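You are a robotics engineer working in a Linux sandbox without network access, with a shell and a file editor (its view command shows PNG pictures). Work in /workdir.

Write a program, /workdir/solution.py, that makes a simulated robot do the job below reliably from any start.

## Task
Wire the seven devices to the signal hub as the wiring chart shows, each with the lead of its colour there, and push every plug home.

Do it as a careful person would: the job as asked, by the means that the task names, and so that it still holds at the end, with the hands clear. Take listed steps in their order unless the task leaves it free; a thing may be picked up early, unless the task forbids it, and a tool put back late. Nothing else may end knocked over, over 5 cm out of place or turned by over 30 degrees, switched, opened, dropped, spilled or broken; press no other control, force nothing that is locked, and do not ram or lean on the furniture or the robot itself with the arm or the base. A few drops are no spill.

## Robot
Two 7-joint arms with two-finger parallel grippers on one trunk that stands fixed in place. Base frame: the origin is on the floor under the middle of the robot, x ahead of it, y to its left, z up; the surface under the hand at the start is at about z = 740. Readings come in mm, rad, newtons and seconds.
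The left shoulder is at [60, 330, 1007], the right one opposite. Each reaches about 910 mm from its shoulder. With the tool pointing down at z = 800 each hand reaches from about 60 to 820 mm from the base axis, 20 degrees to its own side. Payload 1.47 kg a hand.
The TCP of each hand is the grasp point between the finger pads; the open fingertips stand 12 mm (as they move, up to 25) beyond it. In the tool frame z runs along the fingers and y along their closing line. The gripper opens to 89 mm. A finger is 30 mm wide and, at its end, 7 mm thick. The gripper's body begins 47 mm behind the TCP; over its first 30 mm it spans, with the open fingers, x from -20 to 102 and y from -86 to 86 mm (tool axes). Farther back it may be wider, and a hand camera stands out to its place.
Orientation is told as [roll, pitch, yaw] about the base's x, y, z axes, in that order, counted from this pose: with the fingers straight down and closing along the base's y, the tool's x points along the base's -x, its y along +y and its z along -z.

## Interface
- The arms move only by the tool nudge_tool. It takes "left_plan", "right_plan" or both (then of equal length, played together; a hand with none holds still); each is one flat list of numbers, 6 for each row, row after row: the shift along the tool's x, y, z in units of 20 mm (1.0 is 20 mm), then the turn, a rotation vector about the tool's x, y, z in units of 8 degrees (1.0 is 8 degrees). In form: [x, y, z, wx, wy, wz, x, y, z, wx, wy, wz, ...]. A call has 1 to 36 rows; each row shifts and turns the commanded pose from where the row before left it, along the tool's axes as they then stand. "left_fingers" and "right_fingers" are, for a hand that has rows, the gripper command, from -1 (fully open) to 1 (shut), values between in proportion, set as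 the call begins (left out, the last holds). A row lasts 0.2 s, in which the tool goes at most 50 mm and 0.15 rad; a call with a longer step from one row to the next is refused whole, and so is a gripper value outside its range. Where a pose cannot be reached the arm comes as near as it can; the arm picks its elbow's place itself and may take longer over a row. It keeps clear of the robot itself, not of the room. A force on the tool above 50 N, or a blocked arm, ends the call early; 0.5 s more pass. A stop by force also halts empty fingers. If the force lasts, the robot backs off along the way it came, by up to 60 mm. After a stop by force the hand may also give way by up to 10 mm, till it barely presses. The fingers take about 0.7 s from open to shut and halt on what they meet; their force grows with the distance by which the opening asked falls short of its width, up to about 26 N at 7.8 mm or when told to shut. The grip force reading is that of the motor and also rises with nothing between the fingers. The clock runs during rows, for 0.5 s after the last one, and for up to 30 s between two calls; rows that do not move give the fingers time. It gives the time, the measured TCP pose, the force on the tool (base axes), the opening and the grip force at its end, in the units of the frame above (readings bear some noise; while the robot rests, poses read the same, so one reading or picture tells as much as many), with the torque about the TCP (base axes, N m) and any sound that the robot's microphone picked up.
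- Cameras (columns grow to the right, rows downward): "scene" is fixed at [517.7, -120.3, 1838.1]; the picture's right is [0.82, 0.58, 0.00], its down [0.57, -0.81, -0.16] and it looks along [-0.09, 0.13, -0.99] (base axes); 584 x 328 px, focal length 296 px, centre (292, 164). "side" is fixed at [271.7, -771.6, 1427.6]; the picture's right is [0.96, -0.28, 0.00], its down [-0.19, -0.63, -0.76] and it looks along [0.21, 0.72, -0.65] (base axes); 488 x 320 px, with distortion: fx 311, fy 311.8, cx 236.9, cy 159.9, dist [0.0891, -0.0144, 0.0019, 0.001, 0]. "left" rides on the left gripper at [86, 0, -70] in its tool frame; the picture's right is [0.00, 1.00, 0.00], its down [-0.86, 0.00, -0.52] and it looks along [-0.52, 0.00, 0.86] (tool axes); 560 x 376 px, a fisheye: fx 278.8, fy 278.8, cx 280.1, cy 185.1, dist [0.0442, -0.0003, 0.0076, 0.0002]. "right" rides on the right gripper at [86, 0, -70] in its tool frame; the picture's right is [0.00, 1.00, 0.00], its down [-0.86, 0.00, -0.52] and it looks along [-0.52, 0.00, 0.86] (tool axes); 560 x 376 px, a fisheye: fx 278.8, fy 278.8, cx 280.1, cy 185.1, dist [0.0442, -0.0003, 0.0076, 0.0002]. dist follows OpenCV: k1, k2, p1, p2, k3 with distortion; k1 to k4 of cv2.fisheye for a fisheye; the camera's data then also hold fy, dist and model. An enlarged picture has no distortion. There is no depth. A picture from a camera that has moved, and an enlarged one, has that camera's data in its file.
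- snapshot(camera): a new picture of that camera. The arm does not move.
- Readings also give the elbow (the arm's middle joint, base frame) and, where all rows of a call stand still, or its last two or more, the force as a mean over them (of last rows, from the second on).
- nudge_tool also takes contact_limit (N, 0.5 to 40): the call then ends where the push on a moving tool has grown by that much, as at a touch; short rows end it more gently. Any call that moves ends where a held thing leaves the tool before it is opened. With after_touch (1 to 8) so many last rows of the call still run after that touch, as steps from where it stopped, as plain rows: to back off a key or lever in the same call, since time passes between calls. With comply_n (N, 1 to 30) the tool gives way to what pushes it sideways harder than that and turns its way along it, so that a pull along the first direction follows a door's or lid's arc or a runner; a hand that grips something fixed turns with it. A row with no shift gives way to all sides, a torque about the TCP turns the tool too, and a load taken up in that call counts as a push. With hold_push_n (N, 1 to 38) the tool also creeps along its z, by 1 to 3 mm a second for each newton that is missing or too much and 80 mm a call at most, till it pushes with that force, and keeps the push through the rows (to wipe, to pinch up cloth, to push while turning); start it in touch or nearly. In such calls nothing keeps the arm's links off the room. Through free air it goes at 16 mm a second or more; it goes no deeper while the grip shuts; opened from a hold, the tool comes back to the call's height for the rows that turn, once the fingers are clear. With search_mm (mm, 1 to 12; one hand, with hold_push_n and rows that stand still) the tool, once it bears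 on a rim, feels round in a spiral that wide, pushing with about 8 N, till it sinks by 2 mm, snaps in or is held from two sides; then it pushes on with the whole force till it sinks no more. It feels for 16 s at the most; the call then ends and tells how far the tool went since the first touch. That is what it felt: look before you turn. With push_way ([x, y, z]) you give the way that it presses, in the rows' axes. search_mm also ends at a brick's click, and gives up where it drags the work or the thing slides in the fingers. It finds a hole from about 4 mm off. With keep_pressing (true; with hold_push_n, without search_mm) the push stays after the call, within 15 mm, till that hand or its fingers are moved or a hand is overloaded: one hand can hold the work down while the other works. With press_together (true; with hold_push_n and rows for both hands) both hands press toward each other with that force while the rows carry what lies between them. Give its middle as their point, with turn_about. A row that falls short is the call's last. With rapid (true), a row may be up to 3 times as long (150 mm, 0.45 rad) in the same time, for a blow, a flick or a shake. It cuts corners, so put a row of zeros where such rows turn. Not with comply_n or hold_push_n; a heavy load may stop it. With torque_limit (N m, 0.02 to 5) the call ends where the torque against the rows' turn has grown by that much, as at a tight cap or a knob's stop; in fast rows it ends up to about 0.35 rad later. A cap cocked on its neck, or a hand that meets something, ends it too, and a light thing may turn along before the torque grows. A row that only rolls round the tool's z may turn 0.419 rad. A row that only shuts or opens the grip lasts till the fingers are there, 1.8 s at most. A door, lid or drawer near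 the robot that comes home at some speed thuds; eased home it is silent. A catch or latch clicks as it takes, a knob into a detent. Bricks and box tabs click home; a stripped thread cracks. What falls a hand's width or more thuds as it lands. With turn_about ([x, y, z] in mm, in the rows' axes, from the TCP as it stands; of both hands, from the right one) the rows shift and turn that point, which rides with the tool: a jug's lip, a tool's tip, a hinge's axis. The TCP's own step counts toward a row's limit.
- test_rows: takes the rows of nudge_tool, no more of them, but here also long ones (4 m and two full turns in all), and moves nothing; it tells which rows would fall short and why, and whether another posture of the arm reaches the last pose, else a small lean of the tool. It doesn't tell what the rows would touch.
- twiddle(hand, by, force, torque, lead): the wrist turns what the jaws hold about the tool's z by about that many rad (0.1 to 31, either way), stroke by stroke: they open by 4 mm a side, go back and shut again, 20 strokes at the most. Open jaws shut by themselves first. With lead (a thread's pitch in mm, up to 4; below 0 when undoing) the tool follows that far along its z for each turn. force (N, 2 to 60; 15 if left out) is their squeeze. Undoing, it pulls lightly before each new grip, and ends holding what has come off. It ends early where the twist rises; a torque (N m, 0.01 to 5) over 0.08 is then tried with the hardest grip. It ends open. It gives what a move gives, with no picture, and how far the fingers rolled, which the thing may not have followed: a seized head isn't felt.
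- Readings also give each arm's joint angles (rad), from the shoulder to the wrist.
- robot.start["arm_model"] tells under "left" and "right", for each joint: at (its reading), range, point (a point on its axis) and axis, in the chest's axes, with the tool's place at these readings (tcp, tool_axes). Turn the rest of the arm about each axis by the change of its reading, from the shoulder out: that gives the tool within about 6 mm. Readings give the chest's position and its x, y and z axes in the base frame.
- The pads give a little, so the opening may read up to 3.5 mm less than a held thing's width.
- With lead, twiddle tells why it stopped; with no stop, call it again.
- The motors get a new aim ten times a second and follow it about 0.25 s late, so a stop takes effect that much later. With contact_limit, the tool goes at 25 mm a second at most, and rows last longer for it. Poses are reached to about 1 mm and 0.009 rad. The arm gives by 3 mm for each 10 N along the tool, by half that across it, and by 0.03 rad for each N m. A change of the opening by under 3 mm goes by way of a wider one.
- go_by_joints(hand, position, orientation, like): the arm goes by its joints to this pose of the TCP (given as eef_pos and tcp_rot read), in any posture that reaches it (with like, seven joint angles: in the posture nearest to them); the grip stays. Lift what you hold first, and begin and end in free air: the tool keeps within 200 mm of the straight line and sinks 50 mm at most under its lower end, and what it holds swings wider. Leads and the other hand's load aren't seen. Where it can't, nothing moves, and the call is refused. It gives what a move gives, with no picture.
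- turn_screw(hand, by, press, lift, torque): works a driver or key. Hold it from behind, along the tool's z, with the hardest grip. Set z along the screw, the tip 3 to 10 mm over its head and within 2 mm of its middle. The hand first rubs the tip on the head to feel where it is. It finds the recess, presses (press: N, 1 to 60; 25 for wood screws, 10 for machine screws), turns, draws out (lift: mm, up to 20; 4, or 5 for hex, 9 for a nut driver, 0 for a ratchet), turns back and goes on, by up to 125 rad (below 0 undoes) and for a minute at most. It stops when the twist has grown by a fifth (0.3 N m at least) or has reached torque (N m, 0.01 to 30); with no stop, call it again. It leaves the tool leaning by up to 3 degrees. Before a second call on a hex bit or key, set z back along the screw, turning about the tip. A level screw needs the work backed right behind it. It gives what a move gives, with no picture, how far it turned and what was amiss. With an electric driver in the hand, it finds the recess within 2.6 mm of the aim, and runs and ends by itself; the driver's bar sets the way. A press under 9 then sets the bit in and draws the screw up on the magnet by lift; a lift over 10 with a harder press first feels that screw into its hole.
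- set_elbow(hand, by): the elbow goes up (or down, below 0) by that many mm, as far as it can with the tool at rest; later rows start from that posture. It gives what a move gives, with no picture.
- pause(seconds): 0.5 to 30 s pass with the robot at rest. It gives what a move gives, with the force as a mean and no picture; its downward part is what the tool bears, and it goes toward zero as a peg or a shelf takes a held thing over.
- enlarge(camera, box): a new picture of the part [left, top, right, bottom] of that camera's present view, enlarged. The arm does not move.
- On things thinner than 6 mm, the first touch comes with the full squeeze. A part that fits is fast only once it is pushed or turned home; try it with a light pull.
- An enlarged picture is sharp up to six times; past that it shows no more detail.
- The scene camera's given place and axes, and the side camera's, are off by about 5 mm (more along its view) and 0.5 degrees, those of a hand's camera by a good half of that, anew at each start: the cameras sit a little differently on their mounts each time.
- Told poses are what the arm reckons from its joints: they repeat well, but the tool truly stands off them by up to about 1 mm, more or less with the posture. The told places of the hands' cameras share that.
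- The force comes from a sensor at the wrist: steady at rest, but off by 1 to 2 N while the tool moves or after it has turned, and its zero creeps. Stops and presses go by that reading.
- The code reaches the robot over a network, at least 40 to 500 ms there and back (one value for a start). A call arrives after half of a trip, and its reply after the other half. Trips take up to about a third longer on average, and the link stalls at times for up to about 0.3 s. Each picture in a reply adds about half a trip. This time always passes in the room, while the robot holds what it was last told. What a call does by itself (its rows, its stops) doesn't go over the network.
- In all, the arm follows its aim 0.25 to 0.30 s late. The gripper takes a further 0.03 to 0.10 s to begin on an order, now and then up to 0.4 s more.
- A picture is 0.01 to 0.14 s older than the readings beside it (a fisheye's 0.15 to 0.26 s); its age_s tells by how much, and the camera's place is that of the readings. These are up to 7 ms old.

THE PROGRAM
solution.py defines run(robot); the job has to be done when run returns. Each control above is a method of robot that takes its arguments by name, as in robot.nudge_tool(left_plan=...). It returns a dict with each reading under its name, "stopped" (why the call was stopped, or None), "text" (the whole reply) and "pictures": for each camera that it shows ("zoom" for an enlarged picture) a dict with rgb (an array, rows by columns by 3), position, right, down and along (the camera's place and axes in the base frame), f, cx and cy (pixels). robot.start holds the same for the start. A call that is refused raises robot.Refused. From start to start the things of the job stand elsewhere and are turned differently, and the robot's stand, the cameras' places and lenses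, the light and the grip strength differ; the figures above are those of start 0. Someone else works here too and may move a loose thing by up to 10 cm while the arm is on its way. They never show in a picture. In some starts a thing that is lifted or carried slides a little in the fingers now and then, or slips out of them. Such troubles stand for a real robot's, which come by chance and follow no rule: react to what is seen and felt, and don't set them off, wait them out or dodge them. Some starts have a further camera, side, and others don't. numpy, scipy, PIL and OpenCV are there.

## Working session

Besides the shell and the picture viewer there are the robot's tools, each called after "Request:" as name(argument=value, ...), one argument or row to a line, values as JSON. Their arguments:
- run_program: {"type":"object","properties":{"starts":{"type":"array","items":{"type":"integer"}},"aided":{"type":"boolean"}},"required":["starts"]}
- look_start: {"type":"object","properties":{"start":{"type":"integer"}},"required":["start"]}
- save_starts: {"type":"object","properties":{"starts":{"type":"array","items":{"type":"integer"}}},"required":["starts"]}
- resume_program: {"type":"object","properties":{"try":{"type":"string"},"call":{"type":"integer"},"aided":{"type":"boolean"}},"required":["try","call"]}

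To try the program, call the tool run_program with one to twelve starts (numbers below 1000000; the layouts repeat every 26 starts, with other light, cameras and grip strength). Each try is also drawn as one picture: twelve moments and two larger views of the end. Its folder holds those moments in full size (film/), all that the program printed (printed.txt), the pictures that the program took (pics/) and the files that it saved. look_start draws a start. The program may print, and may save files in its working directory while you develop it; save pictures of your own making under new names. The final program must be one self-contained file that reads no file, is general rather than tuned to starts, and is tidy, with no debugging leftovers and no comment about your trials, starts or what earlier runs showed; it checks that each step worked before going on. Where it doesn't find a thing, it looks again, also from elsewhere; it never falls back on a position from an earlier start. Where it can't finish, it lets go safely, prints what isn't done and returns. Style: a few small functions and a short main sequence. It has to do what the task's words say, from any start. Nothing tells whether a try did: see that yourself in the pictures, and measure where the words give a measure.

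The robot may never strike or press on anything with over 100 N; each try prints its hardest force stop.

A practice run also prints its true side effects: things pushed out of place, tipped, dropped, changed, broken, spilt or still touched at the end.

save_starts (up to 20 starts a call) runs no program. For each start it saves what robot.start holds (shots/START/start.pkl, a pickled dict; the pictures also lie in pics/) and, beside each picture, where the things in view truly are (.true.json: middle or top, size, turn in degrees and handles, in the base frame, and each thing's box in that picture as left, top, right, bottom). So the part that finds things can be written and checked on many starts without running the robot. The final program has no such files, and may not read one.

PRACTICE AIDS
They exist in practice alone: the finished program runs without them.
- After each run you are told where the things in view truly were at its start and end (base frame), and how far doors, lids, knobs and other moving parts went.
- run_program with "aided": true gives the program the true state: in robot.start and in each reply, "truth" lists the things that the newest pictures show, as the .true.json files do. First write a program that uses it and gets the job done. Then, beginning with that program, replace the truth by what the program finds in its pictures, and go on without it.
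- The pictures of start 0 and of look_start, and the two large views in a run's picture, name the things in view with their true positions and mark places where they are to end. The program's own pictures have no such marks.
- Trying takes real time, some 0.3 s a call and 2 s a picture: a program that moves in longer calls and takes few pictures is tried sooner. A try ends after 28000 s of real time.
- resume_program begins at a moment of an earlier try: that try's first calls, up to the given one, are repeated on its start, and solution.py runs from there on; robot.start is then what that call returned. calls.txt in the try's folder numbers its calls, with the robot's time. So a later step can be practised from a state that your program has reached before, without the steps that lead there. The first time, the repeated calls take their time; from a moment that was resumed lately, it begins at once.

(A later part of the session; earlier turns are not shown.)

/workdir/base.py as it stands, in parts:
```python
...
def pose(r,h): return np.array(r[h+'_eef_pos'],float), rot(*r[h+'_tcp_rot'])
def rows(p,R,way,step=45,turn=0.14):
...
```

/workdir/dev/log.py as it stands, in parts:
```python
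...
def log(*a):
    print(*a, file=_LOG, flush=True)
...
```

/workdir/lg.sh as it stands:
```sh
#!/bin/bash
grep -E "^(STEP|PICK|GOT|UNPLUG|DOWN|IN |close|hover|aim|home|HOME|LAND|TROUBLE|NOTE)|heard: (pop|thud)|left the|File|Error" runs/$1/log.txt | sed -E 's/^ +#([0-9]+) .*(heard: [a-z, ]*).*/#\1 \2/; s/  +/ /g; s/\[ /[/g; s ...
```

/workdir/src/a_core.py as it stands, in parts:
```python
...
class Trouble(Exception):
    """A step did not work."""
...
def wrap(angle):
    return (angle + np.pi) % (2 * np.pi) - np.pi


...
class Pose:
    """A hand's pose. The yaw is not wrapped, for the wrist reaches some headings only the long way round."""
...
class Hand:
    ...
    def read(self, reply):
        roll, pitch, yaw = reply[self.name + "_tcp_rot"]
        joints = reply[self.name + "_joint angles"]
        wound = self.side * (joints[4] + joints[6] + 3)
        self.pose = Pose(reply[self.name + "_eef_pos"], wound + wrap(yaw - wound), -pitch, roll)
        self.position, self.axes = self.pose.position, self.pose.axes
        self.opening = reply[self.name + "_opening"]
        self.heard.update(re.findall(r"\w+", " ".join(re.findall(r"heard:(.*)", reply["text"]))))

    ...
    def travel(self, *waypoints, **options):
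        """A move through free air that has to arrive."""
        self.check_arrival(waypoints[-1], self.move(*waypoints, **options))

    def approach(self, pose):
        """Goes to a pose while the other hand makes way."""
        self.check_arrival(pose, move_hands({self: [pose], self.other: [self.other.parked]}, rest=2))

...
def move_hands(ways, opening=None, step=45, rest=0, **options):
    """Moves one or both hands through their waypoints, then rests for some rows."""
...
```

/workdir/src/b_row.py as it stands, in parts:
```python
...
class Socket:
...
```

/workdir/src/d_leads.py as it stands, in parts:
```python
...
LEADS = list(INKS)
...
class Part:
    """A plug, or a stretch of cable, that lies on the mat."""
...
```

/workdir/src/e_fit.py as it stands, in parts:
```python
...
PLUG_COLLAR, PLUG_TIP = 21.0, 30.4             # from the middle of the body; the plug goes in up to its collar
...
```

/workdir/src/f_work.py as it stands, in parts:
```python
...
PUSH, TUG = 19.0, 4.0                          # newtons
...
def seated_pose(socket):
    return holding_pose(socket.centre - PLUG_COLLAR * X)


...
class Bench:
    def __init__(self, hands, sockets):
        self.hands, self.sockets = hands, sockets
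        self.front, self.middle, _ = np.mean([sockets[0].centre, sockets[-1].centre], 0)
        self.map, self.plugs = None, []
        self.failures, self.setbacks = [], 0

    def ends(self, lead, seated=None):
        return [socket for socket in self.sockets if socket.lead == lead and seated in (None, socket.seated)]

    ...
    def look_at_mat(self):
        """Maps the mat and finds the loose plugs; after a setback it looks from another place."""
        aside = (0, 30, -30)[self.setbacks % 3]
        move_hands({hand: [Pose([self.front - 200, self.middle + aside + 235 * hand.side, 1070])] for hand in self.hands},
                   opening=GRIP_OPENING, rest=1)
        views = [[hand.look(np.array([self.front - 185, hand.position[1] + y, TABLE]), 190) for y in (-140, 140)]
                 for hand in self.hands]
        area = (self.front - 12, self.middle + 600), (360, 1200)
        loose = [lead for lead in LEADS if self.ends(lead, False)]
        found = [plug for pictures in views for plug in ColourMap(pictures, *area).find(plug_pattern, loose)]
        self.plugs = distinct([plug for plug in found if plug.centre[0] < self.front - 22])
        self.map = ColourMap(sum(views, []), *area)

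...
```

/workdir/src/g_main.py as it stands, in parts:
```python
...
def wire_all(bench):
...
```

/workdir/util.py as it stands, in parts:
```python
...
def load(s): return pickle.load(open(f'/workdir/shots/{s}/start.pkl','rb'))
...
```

```bash
cd /workdir && for s in 38 39 41; do echo "== $s"; ./lg.sh 023_start$s | sed -E 's/\|aim [^|]*//g'; done
```

```text
== 38
STEP 0#15|PICK r grey [585 -291] -7|TROUBLE the grey lead is not where it was seen
 1#26|PICK r grey [592 -235] -7|TROUBLE the grey lead is not where it was seen
 2#37|PICK r white [576 161] -15|hover [576 160] -18 2 0.68 0.1|GOT 15.2 |LAND [495 -430]|IN -208.0
 3#60|PICK r white [520 -397] -53|hover [517 -395] -50 0 0.61 1.5|GOT 15.2 |IN -418.0
 4#79|PICK l orange [549 53] -30|hover [544 54] -31 1 0.69 0.0|GOT 14.8 |LAND [510 210]|IN -18.0
 5#101|PICK l orange [475 180] 53|hover [472 180] 53 1 0.67 0.2|GOT 15.2 |IN 228.0
 6#120|PICK r yellow [603 -180] 7|hover [598 -181] 6 0 0.68 0.0|GOT 15.2 |LAND [510 110]|IN 20.0
 7#142|PICK l yellow [588 128] 7|hover [586 126] 3 1 0.7 0.0|GOT 15.2 |IN 157.0
 8#161|PICK r blue [582 -330] -7|hover [580 -331] -12 0 0.67 0.0|GOT 14.8 |LAND [555 80]|IN -95.0
 9#183|PICK l blue [588 101] 30|hover [584 99] 30 1 0.67 0.0|GOT 15.2 |IN 87.0
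 10#202|PICK r red [598 -516] -30|hover [596 -515] -27 0 0.69 0.0|GOT 15.2 |LAND [555 -350]|IN -131.0
 11#224|PICK r red [624 -321] 7|hover [618 -323] 5 0 0.68 0.0|GOT 14.8 |IN -348.0
 12#243|PICK r black [576 -61] 7|hover [580 -62] 5 0 0.55 3.0|TROUBLE the black plug cannot be gripped as it lies
 13#254|PICK cable r grey [382 -264] -15|GOT 2.7 |LAND [495 -400]|DOWN [460 -570] from z 1000
 14#272|PICK r grey [498 -421] 90|hover [496 -422] 85 -9 0.64 1.0|GOT 17.9 -275|LAND [465 -370]|TROUBLE the right hand has no proper hold
 15#301|PICK r grey [454 -348] -68|hover [456 -351] -64 0 0.58 0.1|GOT 14.8 |LAND [510 -390]|IN -170.0
 16#323|PICK r grey [448 -393] -45|hover [449 -394] -43 1 0.64 0.0|GOT 15.2 |IN -489.0
 17#342|PICK cable r black [406 -75] -172|GOT 3.1 |LAND [495 -140]|DOWN [460 -360] from z 1000
 18#360|PICK l black [456 -177] 150|hover [454 -179] 148 -4 0.69 0.0|GOT 15.6 148|LAND [465 -140]|IN -57.0
 19#382|PICK r black [462 -100] 120|hover [460 -99] 118 1 0.66 0.1|GOT 15.2 -242|IN -277.0
 20#401|
== 39
STEP 0#15|PICK l black [577 166] 0|hover [573 165] -3 1 0.69 0.0|GOT 15.1 |LAND [478 -61]|IN 93.0
 1#37|PICK r black [458 -35] -38|hover [457 -35] -35 0 0.67 0.0|GOT 15.1 |IN -129.0
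 2#56|PICK l orange [619 271] -15|hover [613 272] -15 1 0.7 0.0|GOT 15.1 |LAND [478 359]|IN 131.0
 3#78|PICK l orange [550 361] 30|hover [544 359] 29 2 0.71 1.6|GOT 15.7 |IN 377.0
 4#97|PICK l yellow [596 43] -7|hover [591 43] -9 1 0.69 0.0|GOT 14.9 |LAND [463 399]|IN 169.0
 5#119|PICK l yellow [469 406] 68|hover [464 407] 70 1 0.65 0.6|GOT 15.1 |IN 307.0
 6#138|PICK r blue [523 -218] 7|hover [520 -219] 11 0 0.67 0.0|GOT 15.1 |LAND [463 139]|IN 55.0
 7#160|PICK l blue [445 99] 38|hover [445 99] 35 1 0.66 0.0|GOT 15.1 |IN 237.0
 8#179|PICK r red [590 -347] -7|hover [590 -349] -9 0 0.68 0.0|GOT 14.9 |LAND [508 -201]|IN 16.0
 9#201|PICK r red [514 -212] -53|hover [512 -213] -53 0 0.65 0.0|GOT 15.1 |IN -198.0
 10#220|PICK r grey [628 -84] 7|TROUBLE the grey lead is not where it was seen
 11#231|PICK l white [563 396] 45|hover [558 394] 47 1 0.59 0.4|GOT 14.9 |LAND [463 -141]|IN -61.0
 12#254|PICK r white [505 -176] -53|hover [504 -178] -55 0 0.6 0.7|GOT 15.1 |IN -268.0
 13#273|PICK cable r grey [434 -102] 0|GOT 2.4 |LAND [508 -251]|DOWN [458 -431] from z 1000
 14#291|PICK r grey [500 -285] 98|hover [501 -286] 95 0 0.62 0.6|GOT 15.1 -266|LAND [463 -231]|IN -22.0
 15#313|PICK r grey [461 -222] -75|hover [460 -222] -74 0 0.6 0.3|GOT 17.6 |IN -339.0
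 16#332|
== 41
STEP 0#16|PICK l orange [453 122] -22|hover [448 122] -22 1 0.7 0.0|GOT 14.8 |LAND [363 71]|IN -17.0
 1#38|PICK l orange [346 104] 105|hover [346 102] 105 1 0.7 0.0|GOT 14.8 105|IN 229.0
 2#57|PICK r yellow [520 -111] -15|hover [521 -111] -13 1 0.69 0.0|GOT 15.2 |LAND [363 101]|IN 21.0
 3#79|PICK l yellow [408 102] -7|hover [405 103] -8 -4 0.7 0.0|GOT 15.2 |IN 158.0
 4#98|PICK r red [510 -487] 30|hover [509 -488] 32 1 0.68 0.0|hover [509 -488] 32 1 0.7 0.0|GOT 15.2 -313|TROUBLE the right hand did not arrive (out of reach)|TROUBLE the right hand did not arrive (out of reach)
 5#118|#119 heard: thud|#119 heard: thud|PICK r grey [498 -291] 0|hover [492 -292] -2 1 0.67 0.1|GOT 15.2 |LAND [453 -399]|IN -170.0
 6#140|PICK r grey [388 -433] -82|hover [385 -436] -87 6 0.64 1.6|GOT 15.2 -87|IN -487.0
 7#159|PICK r black [465 -66] -7|hover [463 -66] -6 1 0.67 0.0|GOT 15.2 |LAND [378 -259]|IN -56.0
 8#181|PICK r black [358 -289] -68|hover [357 -290] -67 0 0.63 0.1|GOT 15.2 |IN -276.0
 9#200|PICK r blue [448 -348] 22|hover [446 -349] 23 1 0.69 0.0|GOT 14.8 |DOWN [442 -352] from z 902|TROUBLE the lead is caught or has slipped
 10#219|PICK r blue [471 -396] 15|hover [467 -397] 16 1 0.61 0.4|GOT 14.8 |DOWN [463 -399] from z 912|TROUBLE the lead is caught or has slipped
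 11#239|PICK r white [433 228] -15|hover [431 228] -16 1 0.68 0.6|GOT 14.8 |LAND [363 -299]|IN -208.0
 12#262|PICK r white [397 -292] -7|hover [393 -292] -6 1 0.68 0.7|GOT 15.2 |IN -416.0
 13#281|PICK cable r blue [297 -477] -158|TROUBLE the right hand did not arrive (out of reach)
 14#293|PICK cable r blue [312 -471] -158|TROUBLE the right hand did not arrive (out of reach)
 15#308|PICK cable r blue [295 -415] -150|GOT 2.9 -150|LAND [423 -19]|DOWN [358 -189] from z 999
 16#327|PICK r blue [423 -63] 60|hover [422 -63] 60 0 0.63 0.0|GOT 14.8 |LAND [363 21]|IN -94.0
 17#349|PICK l blue [400 57] 90|hover [398 57] 90 1 0.65 0.0|GOT 14.8 90|IN 88.0
 18#368|PICK cable r red [469 -592] -150|TROUBLE the right hand did not arrive (out of reach)
 19#382|PICK cable r red [472 -541] -15|GOT 3.6 |LAND [453 -159]|DOWN [448 -339] from z 1001
 20#401|PICK r red [462 -253] 98|hover [454 -249] 89 -13 0.55 1.1|GOT 17.9 -271|LAND [363 -239]|TROUBLE the red plug does not go in|DOWN [403 -89] from z 900
 21#440|PICK r red [351 -202] -98|hover [350 -203] -97 -8 0.73 0.5|GOT 17.6 -97|LAND [453 -329]|IN -132.0
 22#463|PICK r red [460 -349] 15|hover [456 -350] 18 -2 0.7 0.0|GOT 15.2 |IN -347.0
 23#482|
```

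```bash
cd /workdir && cat > ll.sh <<'E'
#!/bin/bash
# ./ll.sh RUN from to
awk -v a=$2 -v b=$3 '{ if (match($1,/^#[0-9]+$/)) n=substr($1,2)+0; if (n>=a && n<=b && $1!="PLUGS") print }' runs/$1/log.txt | grep -v " enlarge {" | sed -E "s/'like': \[[^]]*\]//; s/the commanded pose now.*//; s/'(left|right)_fingers'/f/g" | cut -c1-${4:-260}
E
chmod +x ll.sh; ./ll.sh 023_start41 103 120 330; echo; ./ll.sh 023_start37 220 223 330
```

```text
BURDENS {'red': 0.69, 'blue': 0.71, 'black': 1.16, 'grey': 0.88, 'white': 1.92}
PICK  r red [ 510. -487.] 30
   #104 t188 l rows10 {} at [399.1, 449.5, 1098.6] [0.0, 0.001, 0.002] F[0.2, 0.1, -0.4] op26.0 J[0.92, -0.73, -0.83, 2.02, -0.52, 1.66, -2.96]  
   #104 t188 r rows10 {} at [491.2, -490.6, 842.6] [0.0, -0.173, 0.246] F[-0.2, -0.2, -0.1] op26.0 J[1.31, -0.92, -1.6, 2.3, -1.09, 0.96, -3.05]  
hover [ 509. -488.] 32 1 0.68 0.0
   #106 t197 l rows36 {} at [400.4, 449.6, 1100.4] [0.0, 0.001, 0.002] F[0.0, -0.4, -0.2] op26.0 J[0.95, -0.74, -0.84, 2.0, -0.53, 1.68, -2.94]  
   #106 t197 r rows36 {} at [495.3, -502.5, 841.3] [0.005, -0.185, 1.513] F[0.0, 0.9, 0.4] op26.0 J[1.95, -0.3, -2.36, 2.15, -0.06, 0.85, 1.24]  
   #107 t199 l rows7 {} at [400.3, 449.6, 1100.5] [0.0, 0.001, 0.002] F[0.3, -0.2, -0.3] op26.0 J[0.95, -0.74, -0.84, 2.0, -0.53, 1.68, -2.94]  
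   #107 t199 r rows7 {} at [495.3, -504.0, 840.7] [-0.002, -0.189, 0.827] F[0.0, 0.1, 0.5] op26.0 J[1.95, -0.2, -2.38, 2.28, 0.06, 0.66, 1.82]  
hover [ 509. -488.] 32 1 0.7 0.0
   #109 t202 r rows3 {} at [506.0, -490.3, 795.7] [0.005, -0.176, 0.826] F[0.0, 0.3, 0.3] op26.0 J[2.08, -0.34, -2.48, 2.28, -0.07, 0.54, 1.94]  
   #110 t204 r rows9 {'contact_limit': 4} at [505.6, -492.4, 769.9] [-0.002, -0.182, 0.827] F[0.1, 0.3, 0.1] op26.0 J[2.1, -0.41, -2.52, 2.29, -0.13, 0.47, 1.97]  
   #111 t205 r rows2 {f: 1.0} at [505.6, -492.6, 769.9] [0.002, -0.189, 0.825] F[0.0, 0.0, 0.1] op15.2 J[2.09, -0.41, -2.51, 2.28, -0.12, 0.47, 1.96]  
GOT 15.2 -313
   #112 t217 r rows36 {'contact_limit': 4.0} at [426.9, -490.7, 1029.5] [0.002, -0.461, -0.819] F[0.7, 0.0, 0.2] op15.2 J[2.36, 0.62, -2.74, 2.54, 0.07, 0.76, -2.76]  
   #113 t218 r rows6 {'contact_limit': 4.0} at [421.4, -491.1, 1045.4] [0.002, -0.473, -0.503] F[0.1, 0.0, -0.4] op15.2 J[2.65, 0.64, -3.06, 2.55, 0.01, 0.76, -3.06]  ['right hand out of reach, approached as far as the arm can: row 3 (row 3: joint 3, 7 at its end (1 is at the shoulder); short by 5.0 mm and 0.087 rad)']
   #114 t219 r rows13 {} at [420.9, -488.3, 1057.1] [-0.012, -0.494, -0.487] F[-0.6, -0.3, 0.1] op15.2 J[2.65, 0.66, -3.05, 2.55, 0.01, 0.77, -3.06]  ['right hand out of reach, approached as far as the arm can: row 1 (row 1: joint 3, 7 at its end (1 is at the shoulder); short by 11.0 mm and 0.035 rad)']
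TROUBLE the right hand did not arrive (out of reach)
   #115 t220 r rows8 {} at [421.3, -487.4, 1053.6] [-0.014, -0.485, -0.478] F[0.0, -0.1, 0.0] op15.2 J[2.65, 0.66, -3.05, 2.55, 0.01, 0.77, -3.07]  ['right hand out of reach, approached as far as the arm can: row 2 (row 2: joint 3, 7 at its end (1 is at the shoulder); short by 20.0 mm and 0.07 rad)']
TROUBLE the right hand did not arrive (out of reach)
   #116 t221 l rows1 {} at [400.7, 449.9, 1099.3] [0.0, 0.001, 0.002] F[0.6, -0.2, -0.3] op26.0 J[0.98, -0.77, -0.85, 2.0, -0.55, 1.68, -2.92]  
   #117 t222 l rows0 {'hand': 'left', 'position': [400.0, 450.0, 1100.0], 'orientation': [0, 0, 0], } at [400.5, 449.8, 1100.5] [0.0, 0.001, 0.002] F[0.5, -0.2, -0.2] op26.0 J[0.98, -0.76, -0.85, 2.0, -0.55, 1.69, -2.92]  
   #118 t222 r rows5 {} at [421.8, -485.6, 1054.6] [-0.018, -0.478, -0.477] F[-0.1, 0.1, -0.4] op15.2 J[2.65, 0.65, -3.05, 2.54, 0.01, 0.78, -3.07]  ['right hand out of reach, approached as far as the arm can: row 1 (row 1: joint 3, 7 at its end (1 is at the shoulder); short by 11.0 mm and 0.122 rad)']
STEP 5 call 118
   #119 t224 l rows9 {f: 0.42, f: 0.42} at [398.0, 410.9, 1096.1] [0.0, 0.001, 0.002] F[0.5, -0.2, -0.4] op26.0 J[0.98, -0.76, -0.79, 2.06, -0.51, 1.66, -2.84]  ['right hand out of reach, approached as far as the arm can: row 1 (row 1: joint 3, 7 at its end (1 is at the shoulder); short by 20.0 mm and 0.105 rad)', 'heard: thud']
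   #119 t224 r rows9 {f: 0.42, f: 0.42} at [419.6, -473.9, 1055.1] [-0.026, -0.45, -0.443] F[0.1, 0.1, -0.2] op26.0 J[2.69, 0.66, -3.05, 2.53, -0.0, 0.83, -3.06]  ['right hand out of reach, approached as far as the arm can: row 1 (row 1: joint 3, 7 at its end (1 is at the shoulder); short by 20.0 mm and 0.105 rad)', 'heard: thud

PICK  r black [589. -33.] 0
   #222 t474 l rows9 {} at [548.7, 304.0, 1036.2] [0.011, -0.033, 0.018] F[0.2, -0.4, 0.5] op25.9 J[-2.94, -0.01, 3.0, 1.84, -0.01, 1.26, -3.06]  ['left hand out of reach, approached as far as the arm can: row 1 (row 1: joint 3, 7 at its end (1 is at the shoulder); short by 20.0 mm and 0.017 rad)']
   #222 t474 r rows9 {} at [509.2, -187.8, 1043.7] [-0.005, -0.019, -0.002] F[0.4, -0.3, 0.1] op25.9 J[2.03, -0.66, -1.32, 1.83, -0.65, 1.5, -2.33]  ['left hand out of reach, approached as far as the arm can: row 1 (row 1: joint 3, 7 at its end (1 is at the shoulder); short by 20.0 mm and 0.017 rad)']
TROUBLE the right hand did not arrive (out of reach)
   #223 t477 l rows5 {} at [399.8, 450.0, 1099.9] [0.002, -0.004, 0.0] F[-0.3, -0.1, 0.5] op25.9 J[-2.16, 0.78, 2.3, 2.01, -0.56, 1.69, -2.92]  
```

```bash
cd /workdir && ./ll.sh 023_start41 286 288 300;  ./ll.sh 023_start41 298 304 300; ./ll.sh 023_start41 373 377 300; ls runs/023_start36/pics | head -5; cat mont.py | head -20
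```

```text
BURDENS {'red': 1.13, 'blue': 1.04}
PICK cable r blue [ 297. -477.] -158
   #287 t557 l rows10 {} at [399.0, 406.3, 1095.7] [0.002, 0.0, 0.002] F[0.1, -0.2, -0.2] op26.0 J[1.0, -0.76, -0.79, 2.06, -0.52, 1.66, -2.82]  ['right hand out of reach, approached as far as the arm can: row 7 (row 7: joint 2, 7 at its end (1 is at the shoulder); short by 4.0 mm and 0.0 rad)']
   #287 t557 r rows10 {} at [284.1, -481.5, 845.8] [-0.001, 0.007, 0.386] F[0.0, -0.7, -0.4] op26.0 J[0.91, -2.01, -1.18, 2.74, -1.39, 2.14, -3.06]  ['right hand out of reach, approached as far as the arm can: row 7 (row 7: joint 2, 7 at its end (1 is at the shoulder); short by 4.0 mm and 0.0 rad)']
BURDENS {'red': 1.13, 'blue': 1.04}
PICK cable r blue [ 312. -471.] -158
   #300 t585 l rows10 {} at [400.2, 450.7, 1100.7] [0.003, 0.0, 0.0] F[0.4, -0.6, -0.7] op26.0 J[1.0, -0.79, -0.85, 2.0, -0.57, 1.7, -2.9]  
   #300 t585 r rows10 {} at [299.0, -476.9, 841.4] [0.0, -0.005, 0.394] F[-0.5, -0.3, 0.0] op26.0 J[0.91, -1.9, -1.23, 2.72, -1.39, 2.0, -3.06]  
   #302 t586 r rows3 {} at [304.4, -475.2, 814.6] [-0.002, 0.005, 0.392] F[-0.3, -0.5, -0.1] op26.0 J[0.92, -2.02, -1.32, 2.74, -1.53, 2.08, -3.06]  ['right hand out of reach, approached as far as the arm can: row 2 (row 2: joint 2, 7 at its end (1 is at the shoulder); short by 22.0 mm and 0.0 rad)'
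TROUBLE the right hand did not arrive (out of reach)
   #303 t587 r rows2 {f: 0.42} at [304.3, -475.3, 814.5] [-0.003, 0.005, 0.392] F[-0.3, -0.3, -0.3] op26.0 J[0.92, -2.02, -1.32, 2.74, -1.53, 2.08, -3.06]  
   #304 t589 r rows4 {} at [288.7, -475.1, 905.0] [-0.005, 0.005, 0.393] F[-0.3, -0.1, 0.0] op26.0 J[0.94, -1.73, -1.0, 2.66, -1.13, 1.98, -3.04]  
PICK cable r red [ 469. -592.] -150
   #374 t741 l rows21 {} at [400.7, 449.7, 1101.2] [0.003, -0.002, -0.001] F[0.1, -0.1, -0.1] op26.0 J[0.99, -0.77, -0.85, 2.0, -0.56, 1.69, -2.92]  
   #374 t741 r rows21 {} at [483.3, -583.9, 841.7] [0.004, -0.002, -2.62] F[0.2, 0.9, 0.7] op26.0 J[0.49, 0.51, -1.11, 2.09, 0.59, 0.9, -1.48]  
   #376 t747 r rows23 {} at [466.7, -586.8, 796.4] [0.002, 0.002, 0.195] F[0.1, 0.1, -0.3] op26.0 J[-1.8, 1.56, 1.66, 2.07, -1.52, 1.64, -3.06]  ['right hand out of reach, approached as far as the arm can: row 21 (row 21: joint 7 at its end (1 is at the shoulder); short by 1.0 mm and 0.07 rad)']
TROUBLE the right hand did not arrive (out of reach)
   #377 t749 r rows2 {f: 0.42} at [466.4, -588.0, 797.2] [0.002, 0.002, 0.195] F[0.0, 0.1, -0.4] op26.0 J[-1.8, 1.56, 1.66, 2.07, -1.52, 1.65, -3.06]  
000_left.json
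000_left.png
000_right.json
000_right.png
000_scene.json
import sys,glob,cv2,numpy as np
def mont(files,out,w=420,cols=4):
    ims=[]
    for f in files:
        i=cv2.imread(f); s=w/max(i.shape[:2]); i=cv2.resize(i,None,fx=s,fy=s,interpolation=cv2.INTER_AREA if s<1 else cv2.INTER_CUBIC)
        cv2.putText(i,f.split('/')[-1][:-4],(3,14),0,0.5,(255,255,255),1); ims.append(i)
    H=max(i.shape[0] for i in ims)
    ims=[cv2.copyMakeBorder(i,0,H-i.shape[0],0,w-i.shape[1],0) for i in ims]
    while len(ims)%cols: ims.append(ims[0]*0)
    cv2.imwrite(out,np.vstack([np.hstack(ims[j:j+cols]) for j in range(0,len(ims),cols)]))
if __name__=='__main__':
    mont(sys.argv[3:],'/workdir/view/a.png',int(sys.argv[1]),int(sys.argv[2]))
```

```bash
cd /workdir && grep -l arm_model *.py dev/*.py; python3 - <<'E'
import pickle,glob
f=sorted(glob.glob('shots/*/start.pkl'))[0]; s=pickle.load(open(f,'rb'))
import pprint; pprint.pprint(s['arm_model']['right'],width=200,compact=True)
E
for r in runs/023_start41 runs/023_start37; do grep -B0 -A2 "^STEP" $r/log.txt | grep -E "0.42, 'right" | sed -E 's/.*#([0-9]+) t[0-9]+ ([lr]) .*J\[([^]]*)\].*/\2 \3/' | paste - - | cut -c1-120; echo; done
```

```text
{'at': [1.39993, -0.56304, -0.80913, 2.09998, -0.40143, 1.46119, -2.42304],
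 'axis': [[0.0, 0.0, 1.0], [-0.9854, 0.1701, 0.0], [-0.0908, -0.526, 0.8456], [-0.5761, 0.7204, 0.3863], [0.7471, 0.6558, -0.1089], [-0.6599, 0.7514, -0.0022], [0.0018, -0.0014, -1.0]],
 'point': [[60.0, -330.0, 0.0], [60.0, -330.0, 0.0], [33.4, -484.1, 247.8], [76.1, -460.4, 267.1], [357.6, -253.3, 300.8], [357.6, -253.3, 300.8], [414.9, -203.3, 203.8]],
 'range': [[-3.05433, 3.05433], [-2.02458, 2.05949], [-3.05433, 3.05433], [-0.05236, 3.15905], [-3.05433, 3.05433], [-1.65806, 3.10669], [-3.05433, 3.05433]],
 'slides': [False, False, False, False, False, False, False],
 'tcp': [415.2, -203.5, 54.0],
 'tool_axes': [[-1.0, -0.0021, -0.0018], [-0.0021, 1.0, -0.0014], [0.0018, -0.0014, -1.0]]}
l 1.1, -0.32, -0.42, 2.04, -0.13, 1.4, -2.42	r 0.64, -0.64, -0.53, 2.22, -0.31, 1.49, -2.92
l 0.4, -0.3, 0.18, 2.05, 0.05, 1.39, -2.58	r 0.96, -0.78, -0.71, 2.19, -0.48, 1.59, -2.74
l 0.41, -0.3, 0.17, 2.05, 0.05, 1.39, -2.59	r 1.01, -0.82, -0.73, 2.2, -0.51, 1.61, -2.71
l 1.09, -0.32, -0.41, 2.04, -0.13, 1.4, -2.42	r 0.74, -0.68, -0.6, 2.22, -0.36, 1.52, -2.87
l 0.96, -0.3, -0.3, 2.04, -0.09, 1.4, -2.45	r 1.0, -0.81, -0.73, 2.2, -0.5, 1.61, -2.7
l 0.98, -0.76, -0.79, 2.06, -0.51, 1.66, -2.84	r 2.69, 0.66, -3.05, 2.53, -0.0, 0.83, -3.06
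l 1.24, -0.42, -0.56, 2.09, -0.22, 1.42, -2.39	r 1.11, -0.81, -0.73, 2.19, -0.51, 1.61, -2.61
l 1.24, -0.42, -0.56, 2.09, -0.22, 1.42, -2.39	r 1.05, -0.8, -0.7, 2.21, -0.48, 1.59, -2.64
l 1.24, -0.42, -0.56, 2.08, -0.22, 1.42, -2.39	r 1.3, -0.96, -0.79, 2.18, -0.62, 1.71, -2.47
l 1.2, -0.41, -0.53, 2.08, -0.21, 1.42, -2.4	r 1.22, -0.9, -0.77, 2.19, -0.58, 1.67, -2.53
l 1.28, -0.28, -0.53, 1.99, -0.14, 1.39, -2.35	r -0.11, -0.49, -0.09, 2.19, -0.04, 1.44, -2.07
l 1.24, -0.35, -0.53, 2.04, -0.17, 1.4, -2.38	r -0.07, -0.51, -0.06, 2.21, -0.03, 1.44, -2.0
l 1.27, -0.35, -0.55, 2.04, -0.18, 1.41, -2.37	r 1.12, -0.88, -0.77, 2.19, -0.57, 1.65, -2.64
l 1.26, -0.35, -0.54, 2.04, -0.18, 1.41, -2.37	r 1.06, -0.86, -0.75, 2.2, -0.54, 1.63, -2.66
l 1.25, -0.42, -0.57, 2.09, -0.23, 1.42, -2.39	r -0.04, -0.51, -0.03, 2.2, -0.01, 1.44, -1.95
l 1.26, -0.27, -0.52, 1.98, -0.13, 1.4, -2.36	r -0.11, -0.49, -0.09, 2.2, -0.04, 1.43, -2.07
l 1.3, -0.27, -0.54, 1.98, -0.14, 1.4, -2.35	r 0.66, -0.66, -0.61, 2.2, -0.36, 1.51, -2.96
l 1.28, -0.28, -0.53, 1.99, -0.14, 1.39, -2.35	r 0.82, -0.73, -0.69, 2.19, -0.44, 1.56, -2.88
l 1.09, -0.26, -0.36, 2.0, -0.1, 1.38, -2.39	r 0.94, -0.81, -0.75, 2.19, -0.52, 1.61, -2.79
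l 1.26, -0.35, -0.55, 2.04, -0.18, 1.4, -2.37	r -0.08, -0.5, -0.06, 2.2, -0.03, 1.44, -2.01
l 1.26, -0.35, -0.54, 2.04, -0.18, 1.41, -2.37	r 0.9, -0.74, -0.68, 2.2, -0.44, 1.56, -2.78
l 1.21, -0.42, -0.54, 2.09, -0.21, 1.42, -2.4	r -0.04, -0.51, -0.03, 2.21, -0.02, 1.44, -1.96
l 1.24, -0.42, -0.56, 2.09, -0.22, 1.42, -2.39	r 0.33, -0.55, -0.26, 2.24, -0.13, 1.44, -3.02
l 1.48, -0.13, -1.08, 2.28, -0.37, 0.68, -2.49	r 1.51, -0.36, -1.21, 2.33, -0.64, 0.75, -2.44

l 1.84, -0.72, -1.3, 1.72, -0.69, 1.63, -2.56	r 1.2, 0.1, -0.91, 1.67, 0.08, 1.41, -2.87
l 1.84, -0.72, -1.3, 1.73, -0.69, 1.63, -2.56	r 1.43, 0.17, -1.19, 1.66, 0.15, 1.42, -2.92
l 1.72, -0.61, -1.32, 1.75, -0.59, 1.56, -2.7	r 1.4, 0.23, -1.14, 1.61, 0.21, 1.44, -2.9
l 2.03, -0.83, -1.75, 1.77, -1.01, 1.04, -2.6	r 3.01, -0.79, -2.17, 1.37, -0.9, 1.12, -2.2
l 1.73, -0.62, -1.33, 1.74, -0.6, 1.57, -2.68	r 2.4, -0.35, -1.78, 1.6, -0.34, 1.47, -2.5
l 1.83, -0.82, -1.25, 1.71, -0.78, 1.7, -2.56	r 2.41, -0.34, -1.8, 1.6, -0.33, 1.47, -2.51
l 1.83, -0.84, -1.24, 1.72, -0.79, 1.71, -2.55	r 2.4, -0.34, -1.79, 1.61, -0.33, 1.46, -2.52
l 1.82, -0.83, -1.25, 1.72, -0.78, 1.7, -2.56	r 2.35, -0.67, -1.48, 1.58, -0.67, 1.61, -2.28
l -1.34, 0.75, 1.85, 1.72, -0.71, 1.65, -2.62	r 2.36, -0.63, -1.51, 1.58, -0.64, 1.6, -2.3
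l -2.95, -0.06, 3.02, 1.8, -0.0, 1.25, -3.06	r 1.95, -0.67, -1.24, 1.77, -0.63, 1.62, -2.38
l 1.61, -0.14, -1.4, 1.76, -0.14, 1.4, -2.92	r 2.12, -0.59, -1.43, 1.67, -0.58, 1.56, -2.43
l -0.49, 0.33, 0.48, 1.84, -0.21, 0.71, -3.06	r 2.94, -0.9, -1.99, 1.35, -1.07, 1.23, -2.14
l 1.22, -0.04, -1.08, 1.77, -0.04, 1.39, -3.0	r 2.2, -0.8, -1.33, 1.63, -0.78, 1.7, -2.3
l 1.62, -0.14, -1.42, 1.76, -0.14, 1.41, -2.92	r 0.48, 0.04, -0.2, 1.7, 0.0, 1.4, -2.86
l 0.8, -0.03, -0.67, 1.78, -0.02, 1.38, -3.02	r 1.19, 0.07, -0.94, 1.7, 0.06, 1.4, -2.91
l 1.63, -0.29, -1.4, 1.77, -0.29, 1.44, -2.86	r 1.38, 0.14, -1.12, 1.66, 0.13, 1.42, -2.9
l 1.66, -0.44, -1.38, 1.75, -0.44, 1.48, -2.81	r 1.23, 0.16, -0.91, 1.62, 0.13, 1.42, -2.85
l -1.32, 0.81, 1.89, 1.72, -0.77, 1.69, -2.57	r 1.32, 0.2, -1.03, 1.61, 0.17, 1.43, -2.87
l -1.32, 0.82, 1.88, 1.72, -0.77, 1.7, -2.56	r 0.32, 0.1, 0.08, 1.62, -0.01, 1.41, -2.74
l -1.32, 0.81, 1.88, 1.72, -0.77, 1.69, -2.57	r -0.65, 0.24, 1.18, 1.62, -0.22, 1.44, -2.59
l -1.32, 0.81, 1.89, 1.71, -0.77, 1.7, -2.57	r 1.16, 0.16, -0.84, 1.62, 0.12, 1.42, -2.84
l -1.12, 0.85, 1.41, 1.76, -1.03, 1.06, -2.59	r 1.1, 0.73, -0.85, 1.42, 0.48, 0.95, -2.91
```

```bash
cd /workdir && grep -h "out of reach, appr" runs/01[5-9]*/log.txt runs/02*/log.txt | grep -oE "(left|right) hand out of reach.*" | sed -E 's/.*row [0-9]+: //; s/ \(1 is.*//; s/;.*//' | sort | uniq -c; grep -c "out of reach, appr" runs/01[5-9]*/log.txt runs/02*/log.txt | grep -v ":0"
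```

```text
      4 joint 1, 7 at its end
      4 joint 2, 7 at its end
     12 joint 3, 7 at its end
      1 joint 7 at its end
      2 the arm is stretched
      6 the arm would meet the robot's body
runs/015_start16/log.txt:6
runs/017_start2/log.txt:2
runs/018_start27/log.txt:2
runs/018_start32/log.txt:4
runs/023_start37/log.txt:4
runs/023_start41/log.txt:11
```

```bash
cd /workdir && cat > kin.py <<'E'
import pickle,glob,re,numpy as np
from scipy.spatial.transform import Rotation as R
S=pickle.load(open(sorted(glob.glob('/workdir/shots/*/start.pkl'))[0],'rb'))
def rot(a,t):
    x,y,z=a; K=np.array([[0,-z,y],[z,0,-x],[-y,x,0]]); return np.eye(3)+np.sin(t)*K+(1-np.cos(t))*K@K
class Arm:
    def __init__(s,name):
        m=S['arm_model'][name]; s.at=np.array(m['at']); s.axis=np.array(m['axis']); s.axis/=np.linalg.norm(s.axis,axis=1)[:,None]
        s.point=np.array(m['point'])+[0,0,1007]; s.tcp=np.array(m['tcp'])+[0,0,1007]; s.tool=np.array(m['tool_axes']).T; s.lo,s.hi=np.array(m['range']).T
    def fk(s,q):
        M=np.eye(3); t=np.zeros(3); ax=[];pt=[]
        for a,p,d in zip(s.axis,s.point,q-s.at):
            ax.append(M@a); pt.append(M@p+t); Q=rot(a,d); t=M@(p-Q@p)+t; M=M@Q
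        x=M@s.tcp+t; ax=np.array(ax); pt=np.array(pt)
        return x,M@s.tool,np.r_[np.cross(ax,x-pt).T/1000,ax.T],pt
    def err(s,q,x,A):
        p,B,J,_=s.fk(q); return np.r_[(x-p)/1000,R.from_matrix(A@B.T).as_rotvec()],J
    def ik(s,q,x,A,margin=0.15,gain=0.3,W=np.ones(7)):
        q=q.copy()
        for it in range(12):
            e,J=s.err(q,x,A)
            if it>1 and np.abs(e).max()<2e-4: break
            push=(np.maximum(s.lo+margin-q,0)-np.maximum(q-s.hi+margin,0))*gain*(it<2)
            w=W.copy()
            for _ in range(3):
                Jw=J*w; P=(Jw.T@np.linalg.inv(Jw@J.T+1e-5*np.eye(6)))
                dq=P@e+(np.eye(7)-P@J)@(push*(w>0))
                bad=((q+dq<s.lo)&(q<s.lo+1e-3))|((q+dq>s.hi)&(q>s.hi-1e-3))
                if not (bad&(w>0)).any(): break
                w[bad]=0
            q=np.clip(q+dq*min(1,0.3/np.abs(dq).max()) if np.abs(dq).max()>0 else q,s.lo,s.hi)
        e,_=s.err(q,x,A); return q,np.linalg.norm(e[:3])*1000,np.linalg.norm(e[3:])
ARMS={'l':Arm('left'),'r':Arm('right')}
def axes(rpy): return R.from_euler('xyz',rpy).as_matrix()*[-1,1,-1]
def records(run):
    out={'l':[],'r':[]}
    for l in open(run+'/log.txt'):
        m=re.match(r"\s+#(\d+) t\d+ ([lr]) rows(\d+) (\{.*?\}) at (\[.*?\]) (\[.*?\]) F.*J(\[.*?\])(.*)",l)
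        if m: out[m[2]].append((int(m[1]),int(m[3]),np.array(eval(m[5])),np.array(eval(m[6])),np.array(eval(m[7])),m[8]))
    return out
def follow(arm,q,a,b,n,**k):
    for t in np.arange(1,n+1)/n:
        q,dp,dr=arm.ik(q,a[0]+(b[0]-a[0])*t,axes(a[1]+(b[1]-a[1])*t),**k)
        if dp>5 or dr>0.05: return q,False
    return q,True
if __name__=='__main__':
    np.set_printoptions(suppress=True,precision=2,linewidth=200)
    for run in ['runs/023_start40','runs/023_start37']:
        rec=records(run)
        for h in 'lr':
            E=[]
            for a,b in zip(rec[h],rec[h][1:]):
                if np.linalg.norm(a[2]-b[2])>100 and b[1] and np.abs(a[3]-b[3]).max()<2.5 and b[2][2]>1060:
                    q,ok=follow(ARMS[h],a[4],a[2:4],b[2:4],b[1]); E.append(np.abs(q-b[4]).max())
                    if E[-1]>0.25 and run[-2:]=='40': print(b[0],h,a[4],'->',b[4],'sim',q,ok)
            print(run,h,len(E),np.percentile(E,[25,50,75,90]))
E
python3 kin.py
```

```text
runs/023_start40 l 31 [0.01 0.02 0.09 0.11]
120 r [ 2.57 -0.45 -2.15  1.98 -0.6   0.82 -2.4 ] -> [ 1.46 -0.86 -0.93  2.06 -0.66  1.66 -2.47] sim [ 3.05  0.3  -2.96  2.12  0.05  1.29 -3.05] False
runs/023_start40 r 36 [0.01 0.01 0.03 0.06]
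runs/023_start37 l 51 [0.01 0.02 0.04 0.19]
runs/023_start37 r 47 [0.01 0.03 0.07 0.1 ]
```

```bash
cd /workdir && cat > simarm.py <<'E'
"""Kinematics-only rehearsal of the motion code."""
import sys,glob,collections,traceback
import kin
from kin import ARMS,R
exec(''.join(open(f).read() for f in sorted(glob.glob('/workdir/src/[a-g]_*.py'))))
np.set_printoptions(suppress=True,precision=2,linewidth=200)
Q0={'left':np.array([0.658,-0.344,-0.253,2.03,-0.086,1.445,-2.71]),'right':np.array([1.4,-0.564,-0.81,2.1,-0.401,1.461,-2.423])}
STAT=collections.Counter(); EVENTS=[]
def joint_path_ok(arm,q,g):
    P=np.array([arm.fk(q+(g-q)*t)[0] for t in np.linspace(0,1,13)]); d=P[-1]-P[0]
    t=np.clip((P-P[0])@d/(d@d+1e-9),0,1)
    return np.linalg.norm(P-P[0]-t[:,None]*d,axis=1).max()<200 and P[:,2].min()>min(P[0,2],P[-1,2])-50
class Fake:
    class Refused(Exception): pass
    def __init__(s):
        s.q={k:v.copy() for k,v in Q0.items()}; s.op={'left':88.9,'right':88.9}; s.cmd={k:ARMS[k[0]].fk(v)[:2] for k,v in s.q.items()}; s.width=15
        s.start={**s.reply(''),'pictures':{'left':None,'right':None}}
    def reply(s,text):
        r={'text':text,'stopped':None}
        for k,q in s.q.items():
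            x,A,_,pt=ARMS[k[0]].fk(q); r[k+'_eef_pos']=x; r[k+'_tcp_rot']=R.from_matrix(A*[-1,1,-1]).as_euler('xyz'); r[k+'_joint angles']=q.tolist(); r[k+'_opening']=s.op[k]; r[k+'_elbow']=pt[3]
        return r
    def nudge_tool(s,**k):
        names=[n for n in s.q if n+'_plan' in k]; cmd={n:ARMS[n[0]].fk(s.q[n])[:2] for n in names}
        for n in names:
            if n+'_fingers' in k: s.op[n]=max((1-k[n+'_fingers'])/2*88.9,s.width if cmd[n][0][2]<830 else 0)
        for i in range(len(k[names[0]+'_plan'])//6):
            short=False
            for n in names:
                row=np.array(k[n+'_plan'][6*i:6*i+6]); x,A=cmd[n]
                if not row.any(): continue
                cmd[n]=x+A@row[:3]*20,A@R.from_rotvec(row[3:]*8,degrees=True).as_matrix()
                s.q[n],dp,dr=ARMS[n[0]].ik(s.q[n],*cmd[n]); short|=dp>4 or dr>0.05
            if short: break
        return s.reply('heard: snap' if k.get('contact_limit')==PUSH else '')
    def go_by_joints(s,hand,position,orientation,like=None):
        arm=ARMS[hand[0]]; g=np.array(like if like is not None else s.q[hand],float); x,A=arm.fk(g)[:2]; B=kin.axes(orientation); w=R.from_matrix(B@A.T).as_rotvec()
        for t in np.linspace(.2,1,5): g,dp,dr=arm.ik(g,x+(position-x)*t,R.from_rotvec(w*t).as_matrix()@A)
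        STAT['joints']+=1
        if dp>2 or dr>.02 or not joint_path_ok(arm,s.q[hand],g): STAT['refused']+=1; raise s.Refused('no')
        s.q[hand]=g; return s.reply('')
class NoMap:
    layers=np.zeros((8,4,4),np.float32)
    def __init__(s,*a): pass
    def clutter(s,p): return 0
    def at(s,im,p): return rng.random(p.shape[:-1])*0.08
    def find(s,pattern,leads):
        if pattern is plug_pattern: return []
        p=WORLD[leads[0]][0]
        return [Part(leads[0],np.array([B.front-rng.uniform(110,330),p.centre[1]+rng.uniform(-70,70),747.5]),rng.normal(0,.6),1+rng.random()*.1) for _ in range(8)]
ColourMap=NoMap
Hand.look=lambda s,p,r: None
measure_plug=lambda h,p:(p,NoMap())
look_closely=lambda h,p,pat:(None,None,p)
aim=lambda h,s:(seated_pose(s)-9*X,np.array([.7,0,-.7]))
inspect=lambda h,s:s.centre-PLUG_COLLAR*X
distinct=lambda c:[p for l in LEADS for p in WORLD[l]]
_lay=lay_free_end; _down=put_down; _pick=Bench.pick; _plug=plug_in; _unplug=unplug; _cable=grip_cable
def lay_free_end(h,spot,t):
    _lay(h,spot,t); WORLD[HELD[0]]=[Part(HELD[0],spot+[rng.normal(0,45),rng.normal(0,25),0],wrap(rng.normal(0,1.2)),1)]
def put_down(h,pose):
    _down(h,pose); WORLD[HELD[0]].append(Part(HELD[0],pose.position*[1,1,0]+747.5*Z,0.,1))
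    if rng.random()<.6: WORLD[HELD[0]][-1].yaw=rng.uniform(-3,3)
def pick(b,g,h,p):
    HELD[0]=p.lead; h.robot.width=3 if g is grip_cable else 15; _pick(b,g,h,p); h.robot.width=15
    if p in WORLD[p.lead]: WORLD[p.lead].remove(p)
Part.__eq__=lambda a,b:a is b
def unplug(h,s): HELD[0]=s.lead; h.robot.width=15; _unplug(h,s)
Bench.pick=pick; HELD=[None]
Bench.burdens=lambda b,leads:{l:rng.random() for l in leads}
def _t(self,m):
    Exception.__init__(self,m)
    if 'arrive' in m:
        fr=[f.name for f in traceback.extract_stack()][:-2]; w=[f for f in fr if f not in('travel','approach','check_arrival')][-1]
        STAT[w]+=1; h=HANDS[0 if 'left' in m else 1]; EVENTS.append((w,h.name[0],B.front if B else 0,h.position.round(),round(h.pose.yaw,2),h.robot.q[h.name].round(2),h.robot.q[h.other.name].round(2)))
Trouble.__init__=_t
_print=print; print=lambda *a:None
def trial(seed):
    global rng,WORLD,B,HANDS
    rng=np.random.default_rng(seed); robot=Fake(); B=None
    left,right=hands=HANDS=Hand(robot,'left'),Hand(robot,'right'); left.other,right.other=right,left
    front,mid=rng.choice([580,630,680,730]),rng.choice([-130,-80,-30,20,70])
    ys=np.array([357,287,217,149,111,73,35,-2,-41,-79,-147,-217,-287,-357])+mid
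    cols='orange yellow blue yellow orange black blue red grey white black red white grey'.split()
    B=Bench(hands,[Socket(np.array([front,y,773.]),None,c) for y,c in zip(ys,cols)])
    move_hands({h:[Pose([420,210*h.side,1020],tilt=.35)] for h in hands}); move_hands({h:[Pose([front-230,250*h.side,850])] for h in hands})
    for places in ((290,-95),(95,-290)): move_hands({h:[Pose([front-95,mid+y,888],tilt=.55)] for h,y in zip(hands,places)})
    with suppress(Trouble): hands[int(mid<0)].approach(Pose([front-120,mid,1113],tilt=.8))
    WORLD={}
    for l,y in zip('white orange black yellow grey blue red'.split(),np.linspace(360,-380,7)+mid):
        x,yaw,y=front-rng.uniform(55,170),rng.normal(0,.3),y+rng.normal(0,25)
        WORLD[l]=[Part(l,np.array([x,y+d,747.5]),yaw,1) for d in (-27,27)]
    wire_all(B); STAT['trials']+=1; STAT['setbacks']+=B.setbacks; STAT['undone']+=not all(s.seated for s in B.sockets)
if __name__=='__main__':
    if len(sys.argv)>3: exec(open(sys.argv[3]).read())
    for seed in range(int(sys.argv[1]),int(sys.argv[2])): trial(seed)
    _print(dict(STAT))
    for e in EVENTS[:25]: _print(*e)
E
export OMP_NUM_THREADS=1 OPENBLAS_NUM_THREADS=1; time python3 simarm.py 0 12
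```

```text
Traceback (most recent call last):
  File "/workdir/simarm.py", line 96, in <module>
    for seed in range(int(sys.argv[1]),int(sys.argv[2])): trial(seed)
                                                          ~~~~~^^^^^^
  File "/workdir/simarm.py", line 93, in trial
    wire_all(B); STAT['trials']+=1; STAT['setbacks']+=B.setbacks; STAT['undone']+=not all(s.seated for s in B.sockets)
    ~~~~~~~~^^^
  File "<string>", line 1010, in wire_all
  File "<string>", line 900, in wire_one_end
  File "<string>", line 953, in shake_out
  File "/workdir/simarm.py", line 49, in find
    p=WORLD[leads[0]][0]
      ~~~~~~~~~~~~~~~^^^
IndexError: list index out of range

real	0m38.807s
user	0m38.654s
sys	0m0.060s
```

```bash
cd /workdir && python3 - <<'E'
s=open('simarm.py').read()
s=s.replace("distinct=lambda c:[p for l in LEADS for p in WORLD[l]]","""def distinct(c):
    for l in LEADS:
        e=B.ends(l,False)
        while len(WORLD[l])<len(e): WORLD[l].append(Part(l,np.array([B.front-rng.uniform(110,250),e[0].centre[1]+rng.normal(0,50),747.5]),rng.uniform(-3,3),1))
        WORLD[l]=WORLD[l][:len(e)]
    return [p for l in LEADS for p in WORLD[l]]""")
open('simarm.py','w').write(s)
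E
export OMP_NUM_THREADS=1 OPENBLAS_NUM_THREADS=1; time (python3 simarm.py 0 30 > /tmp/a.txt & python3 simarm.py 30 60 > /tmp/b.txt; wait); cat /tmp/a.txt; head -1 /tmp/b.txt
```

```text
{'hover': 741, 'joints': 1738, 'trials': 30, 'setbacks': 871, 'undone': 15, 'lay_free_end': 18, 'put_down': 14, 'lift_clear': 100, 'lift_a_little': 96, 'refused': 1154, 'trial': 8, 'plug_in': 1}
hover l 730.0 [597. 355. 908.] 0.14 [-3.05 -0.2   3.01  2.    0.02  0.82 -3.05] [ 1.04 -0.59 -0.85  1.99 -0.43  1.57 -2.86]
lay_free_end r 630.0 [ 495. -280. 1320.] -0.01 [ 3.05  0.68 -2.98  2.11  0.03  0.71 -3.05] [ 0.81 -0.66 -0.79  2.02 -0.45  1.61 -3.03]
put_down r 630.0 [ 496. -302.  868.] -0.0 [ 3.05  0.06 -2.98  2.47 -0.02  0.56 -3.05] [ 0.81 -0.66 -0.79  2.02 -0.45  1.61 -3.03]
lift_clear r 630.0 [ 510. -335.  964.] -0.06 [ 3.05  0.3  -3.05  2.51 -0.03  0.55 -3.05] [ 0.82 -0.66 -0.79  2.02 -0.45  1.62 -3.02]
lift_a_little r 630.0 [ 514. -335.  938.] -0.05 [ 3.05  0.21 -3.05  2.47 -0.04  0.57 -3.05] [ 0.82 -0.66 -0.79  2.02 -0.45  1.62 -3.02]
hover l 630.0 [ 416.  378. 1068.] 0.01 [ 0.84 -0.62 -0.72  2.15 -0.4   1.47 -2.88] [ 3.05  0.34 -3.02  2.31 -0.01  1.01 -3.05]
hover r 630.0 [ 446. -278. 1037.] -0.01 [ 3.05  0.33 -2.95  2.17  0.06  1.27 -3.05] [ 0.97 -0.44 -0.59  2.08 -0.24  1.44 -2.68]
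hover l 630.0 [ 445.  232. 1032.] 0.02 [ 0.97 -0.38 -0.62  2.16 -0.24  1.28 -2.66] [ 3.05  0.38 -2.95  2.09  0.07  1.42 -3.05]
lift_clear r 630.0 [ 460. -272. 1112.] -0.01 [ 3.05  0.71 -2.92  2.46  0.09  0.79 -3.05] [ 0.81 -0.66 -0.79  2.02 -0.45  1.62 -3.03]
put_down r 630.0 [ 485. -297.  878.] -0.0 [ 3.05  0.12 -2.97  2.5   0.    0.59 -3.05] [ 0.81 -0.66 -0.79  2.02 -0.45  1.62 -3.03]
hover l 630.0 [ 441.  184. 1037.] 0.02 [ 1.02 -0.31 -0.56  2.11 -0.18  1.28 -2.6 ] [ 3.05  0.37 -2.96  2.09  0.06  1.42 -3.05]
hover r 630.0 [ 436. -216. 1032.] -0.02 [ 1.51 -0.63 -0.94  2.15 -0.52  1.4  -2.36] [ 3.05  0.38 -2.95  2.09  0.07  1.42 -3.05]
hover r 630.0 [ 477. -342.  956.] 0.0 [ 1.34 -0.7  -1.17  2.28 -0.72  1.18 -2.61] [ 3.05  0.39 -2.95  2.09  0.07  1.44 -3.05]
hover r 630.0 [ 432. -221. 1019.] -0.27 [ 1.35 -0.55 -0.86  2.21 -0.45  1.32 -2.19] [ 3.05  0.39 -2.95  2.09  0.07  1.43 -3.05]
hover r 630.0 [ 420. -266. 1045.] 0.0 [ 1.34 -0.69 -0.86  2.17 -0.5   1.48 -2.49] [ 3.05  0.38 -2.95  2.09  0.07  1.42 -3.05]
hover r 630.0 [ 387. -343.  956.] 0.23 [ 1.18 -0.95 -0.96  2.47 -0.74  1.41 -2.74] [ 3.05  0.39 -2.95  2.09  0.07  1.44 -3.05]
hover r 630.0 [ 407. -318. 1013.] -0.02 [ 1.22 -0.81 -0.88  2.29 -0.6   1.46 -2.52] [ 3.05  0.39 -2.95  2.09  0.07  1.43 -3.05]
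hover r 630.0 [ 435. -264. 1041.] 0.01 [ 1.37 -0.64 -0.91  2.13 -0.5   1.45 -2.52] [ 3.05  0.38 -2.95  2.09  0.07  1.42 -3.05]
hover r 630.0 [ 412. -325. 1034.] -0.41 [ 1.15 -0.73 -0.83  2.23 -0.52  1.47 -2.21] [ 3.05  0.39 -2.95  2.09  0.07  1.44 -3.05]
hover r 630.0 [ 420. -316. 1005.] -0.11 [ 1.23 -0.75 -0.92  2.28 -0.58  1.41 -2.45] [ 3.05  0.39 -2.95  2.09  0.07  1.43 -3.05]
hover r 630.0 [ 423. -245. 1055.] -0.13 [ 1.34 -0.62 -0.84  2.12 -0.45  1.47 -2.35] [ 3.05  0.38 -2.95  2.09  0.07  1.42 -3.05]
hover r 630.0 [ 377. -325.  972.] -0.38 [ 1.06 -0.85 -0.83  2.48 -0.6   1.36 -2.18] [ 3.05  0.39 -2.95  2.09  0.07  1.44 -3.05]
hover r 630.0 [ 394. -314. 1013.] 0.08 [ 1.22 -0.86 -0.85  2.32 -0.61  1.49 -2.58] [ 3.05  0.39 -2.95  2.09  0.07  1.43 -3.05]
hover r 630.0 [ 427. -249. 1056.] -0.13 [ 1.35 -0.61 -0.85  2.11 -0.45  1.47 -2.37] [ 3.05  0.38 -2.95  2.09  0.07  1.42 -3.05]
hover r 630.0 [ 384. -374.  972.] -0.12 [ 1.06 -0.93 -0.92  2.44 -0.7   1.43 -2.5 ] [ 3.05  0.39 -2.95  2.09  0.07  1.44 -3.05]
{'lay_free_end': 9, 'joints': 1260, 'refused': 891, 'hover': 611, 'lift_a_little': 10, 'lift_clear': 3, 'put_down': 2, 'trials': 30, 'setbacks': 631, 'undone': 11, 'trial': 8}
real	1m58.774s
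user	3m37.024s
sys	0m0.116s
```

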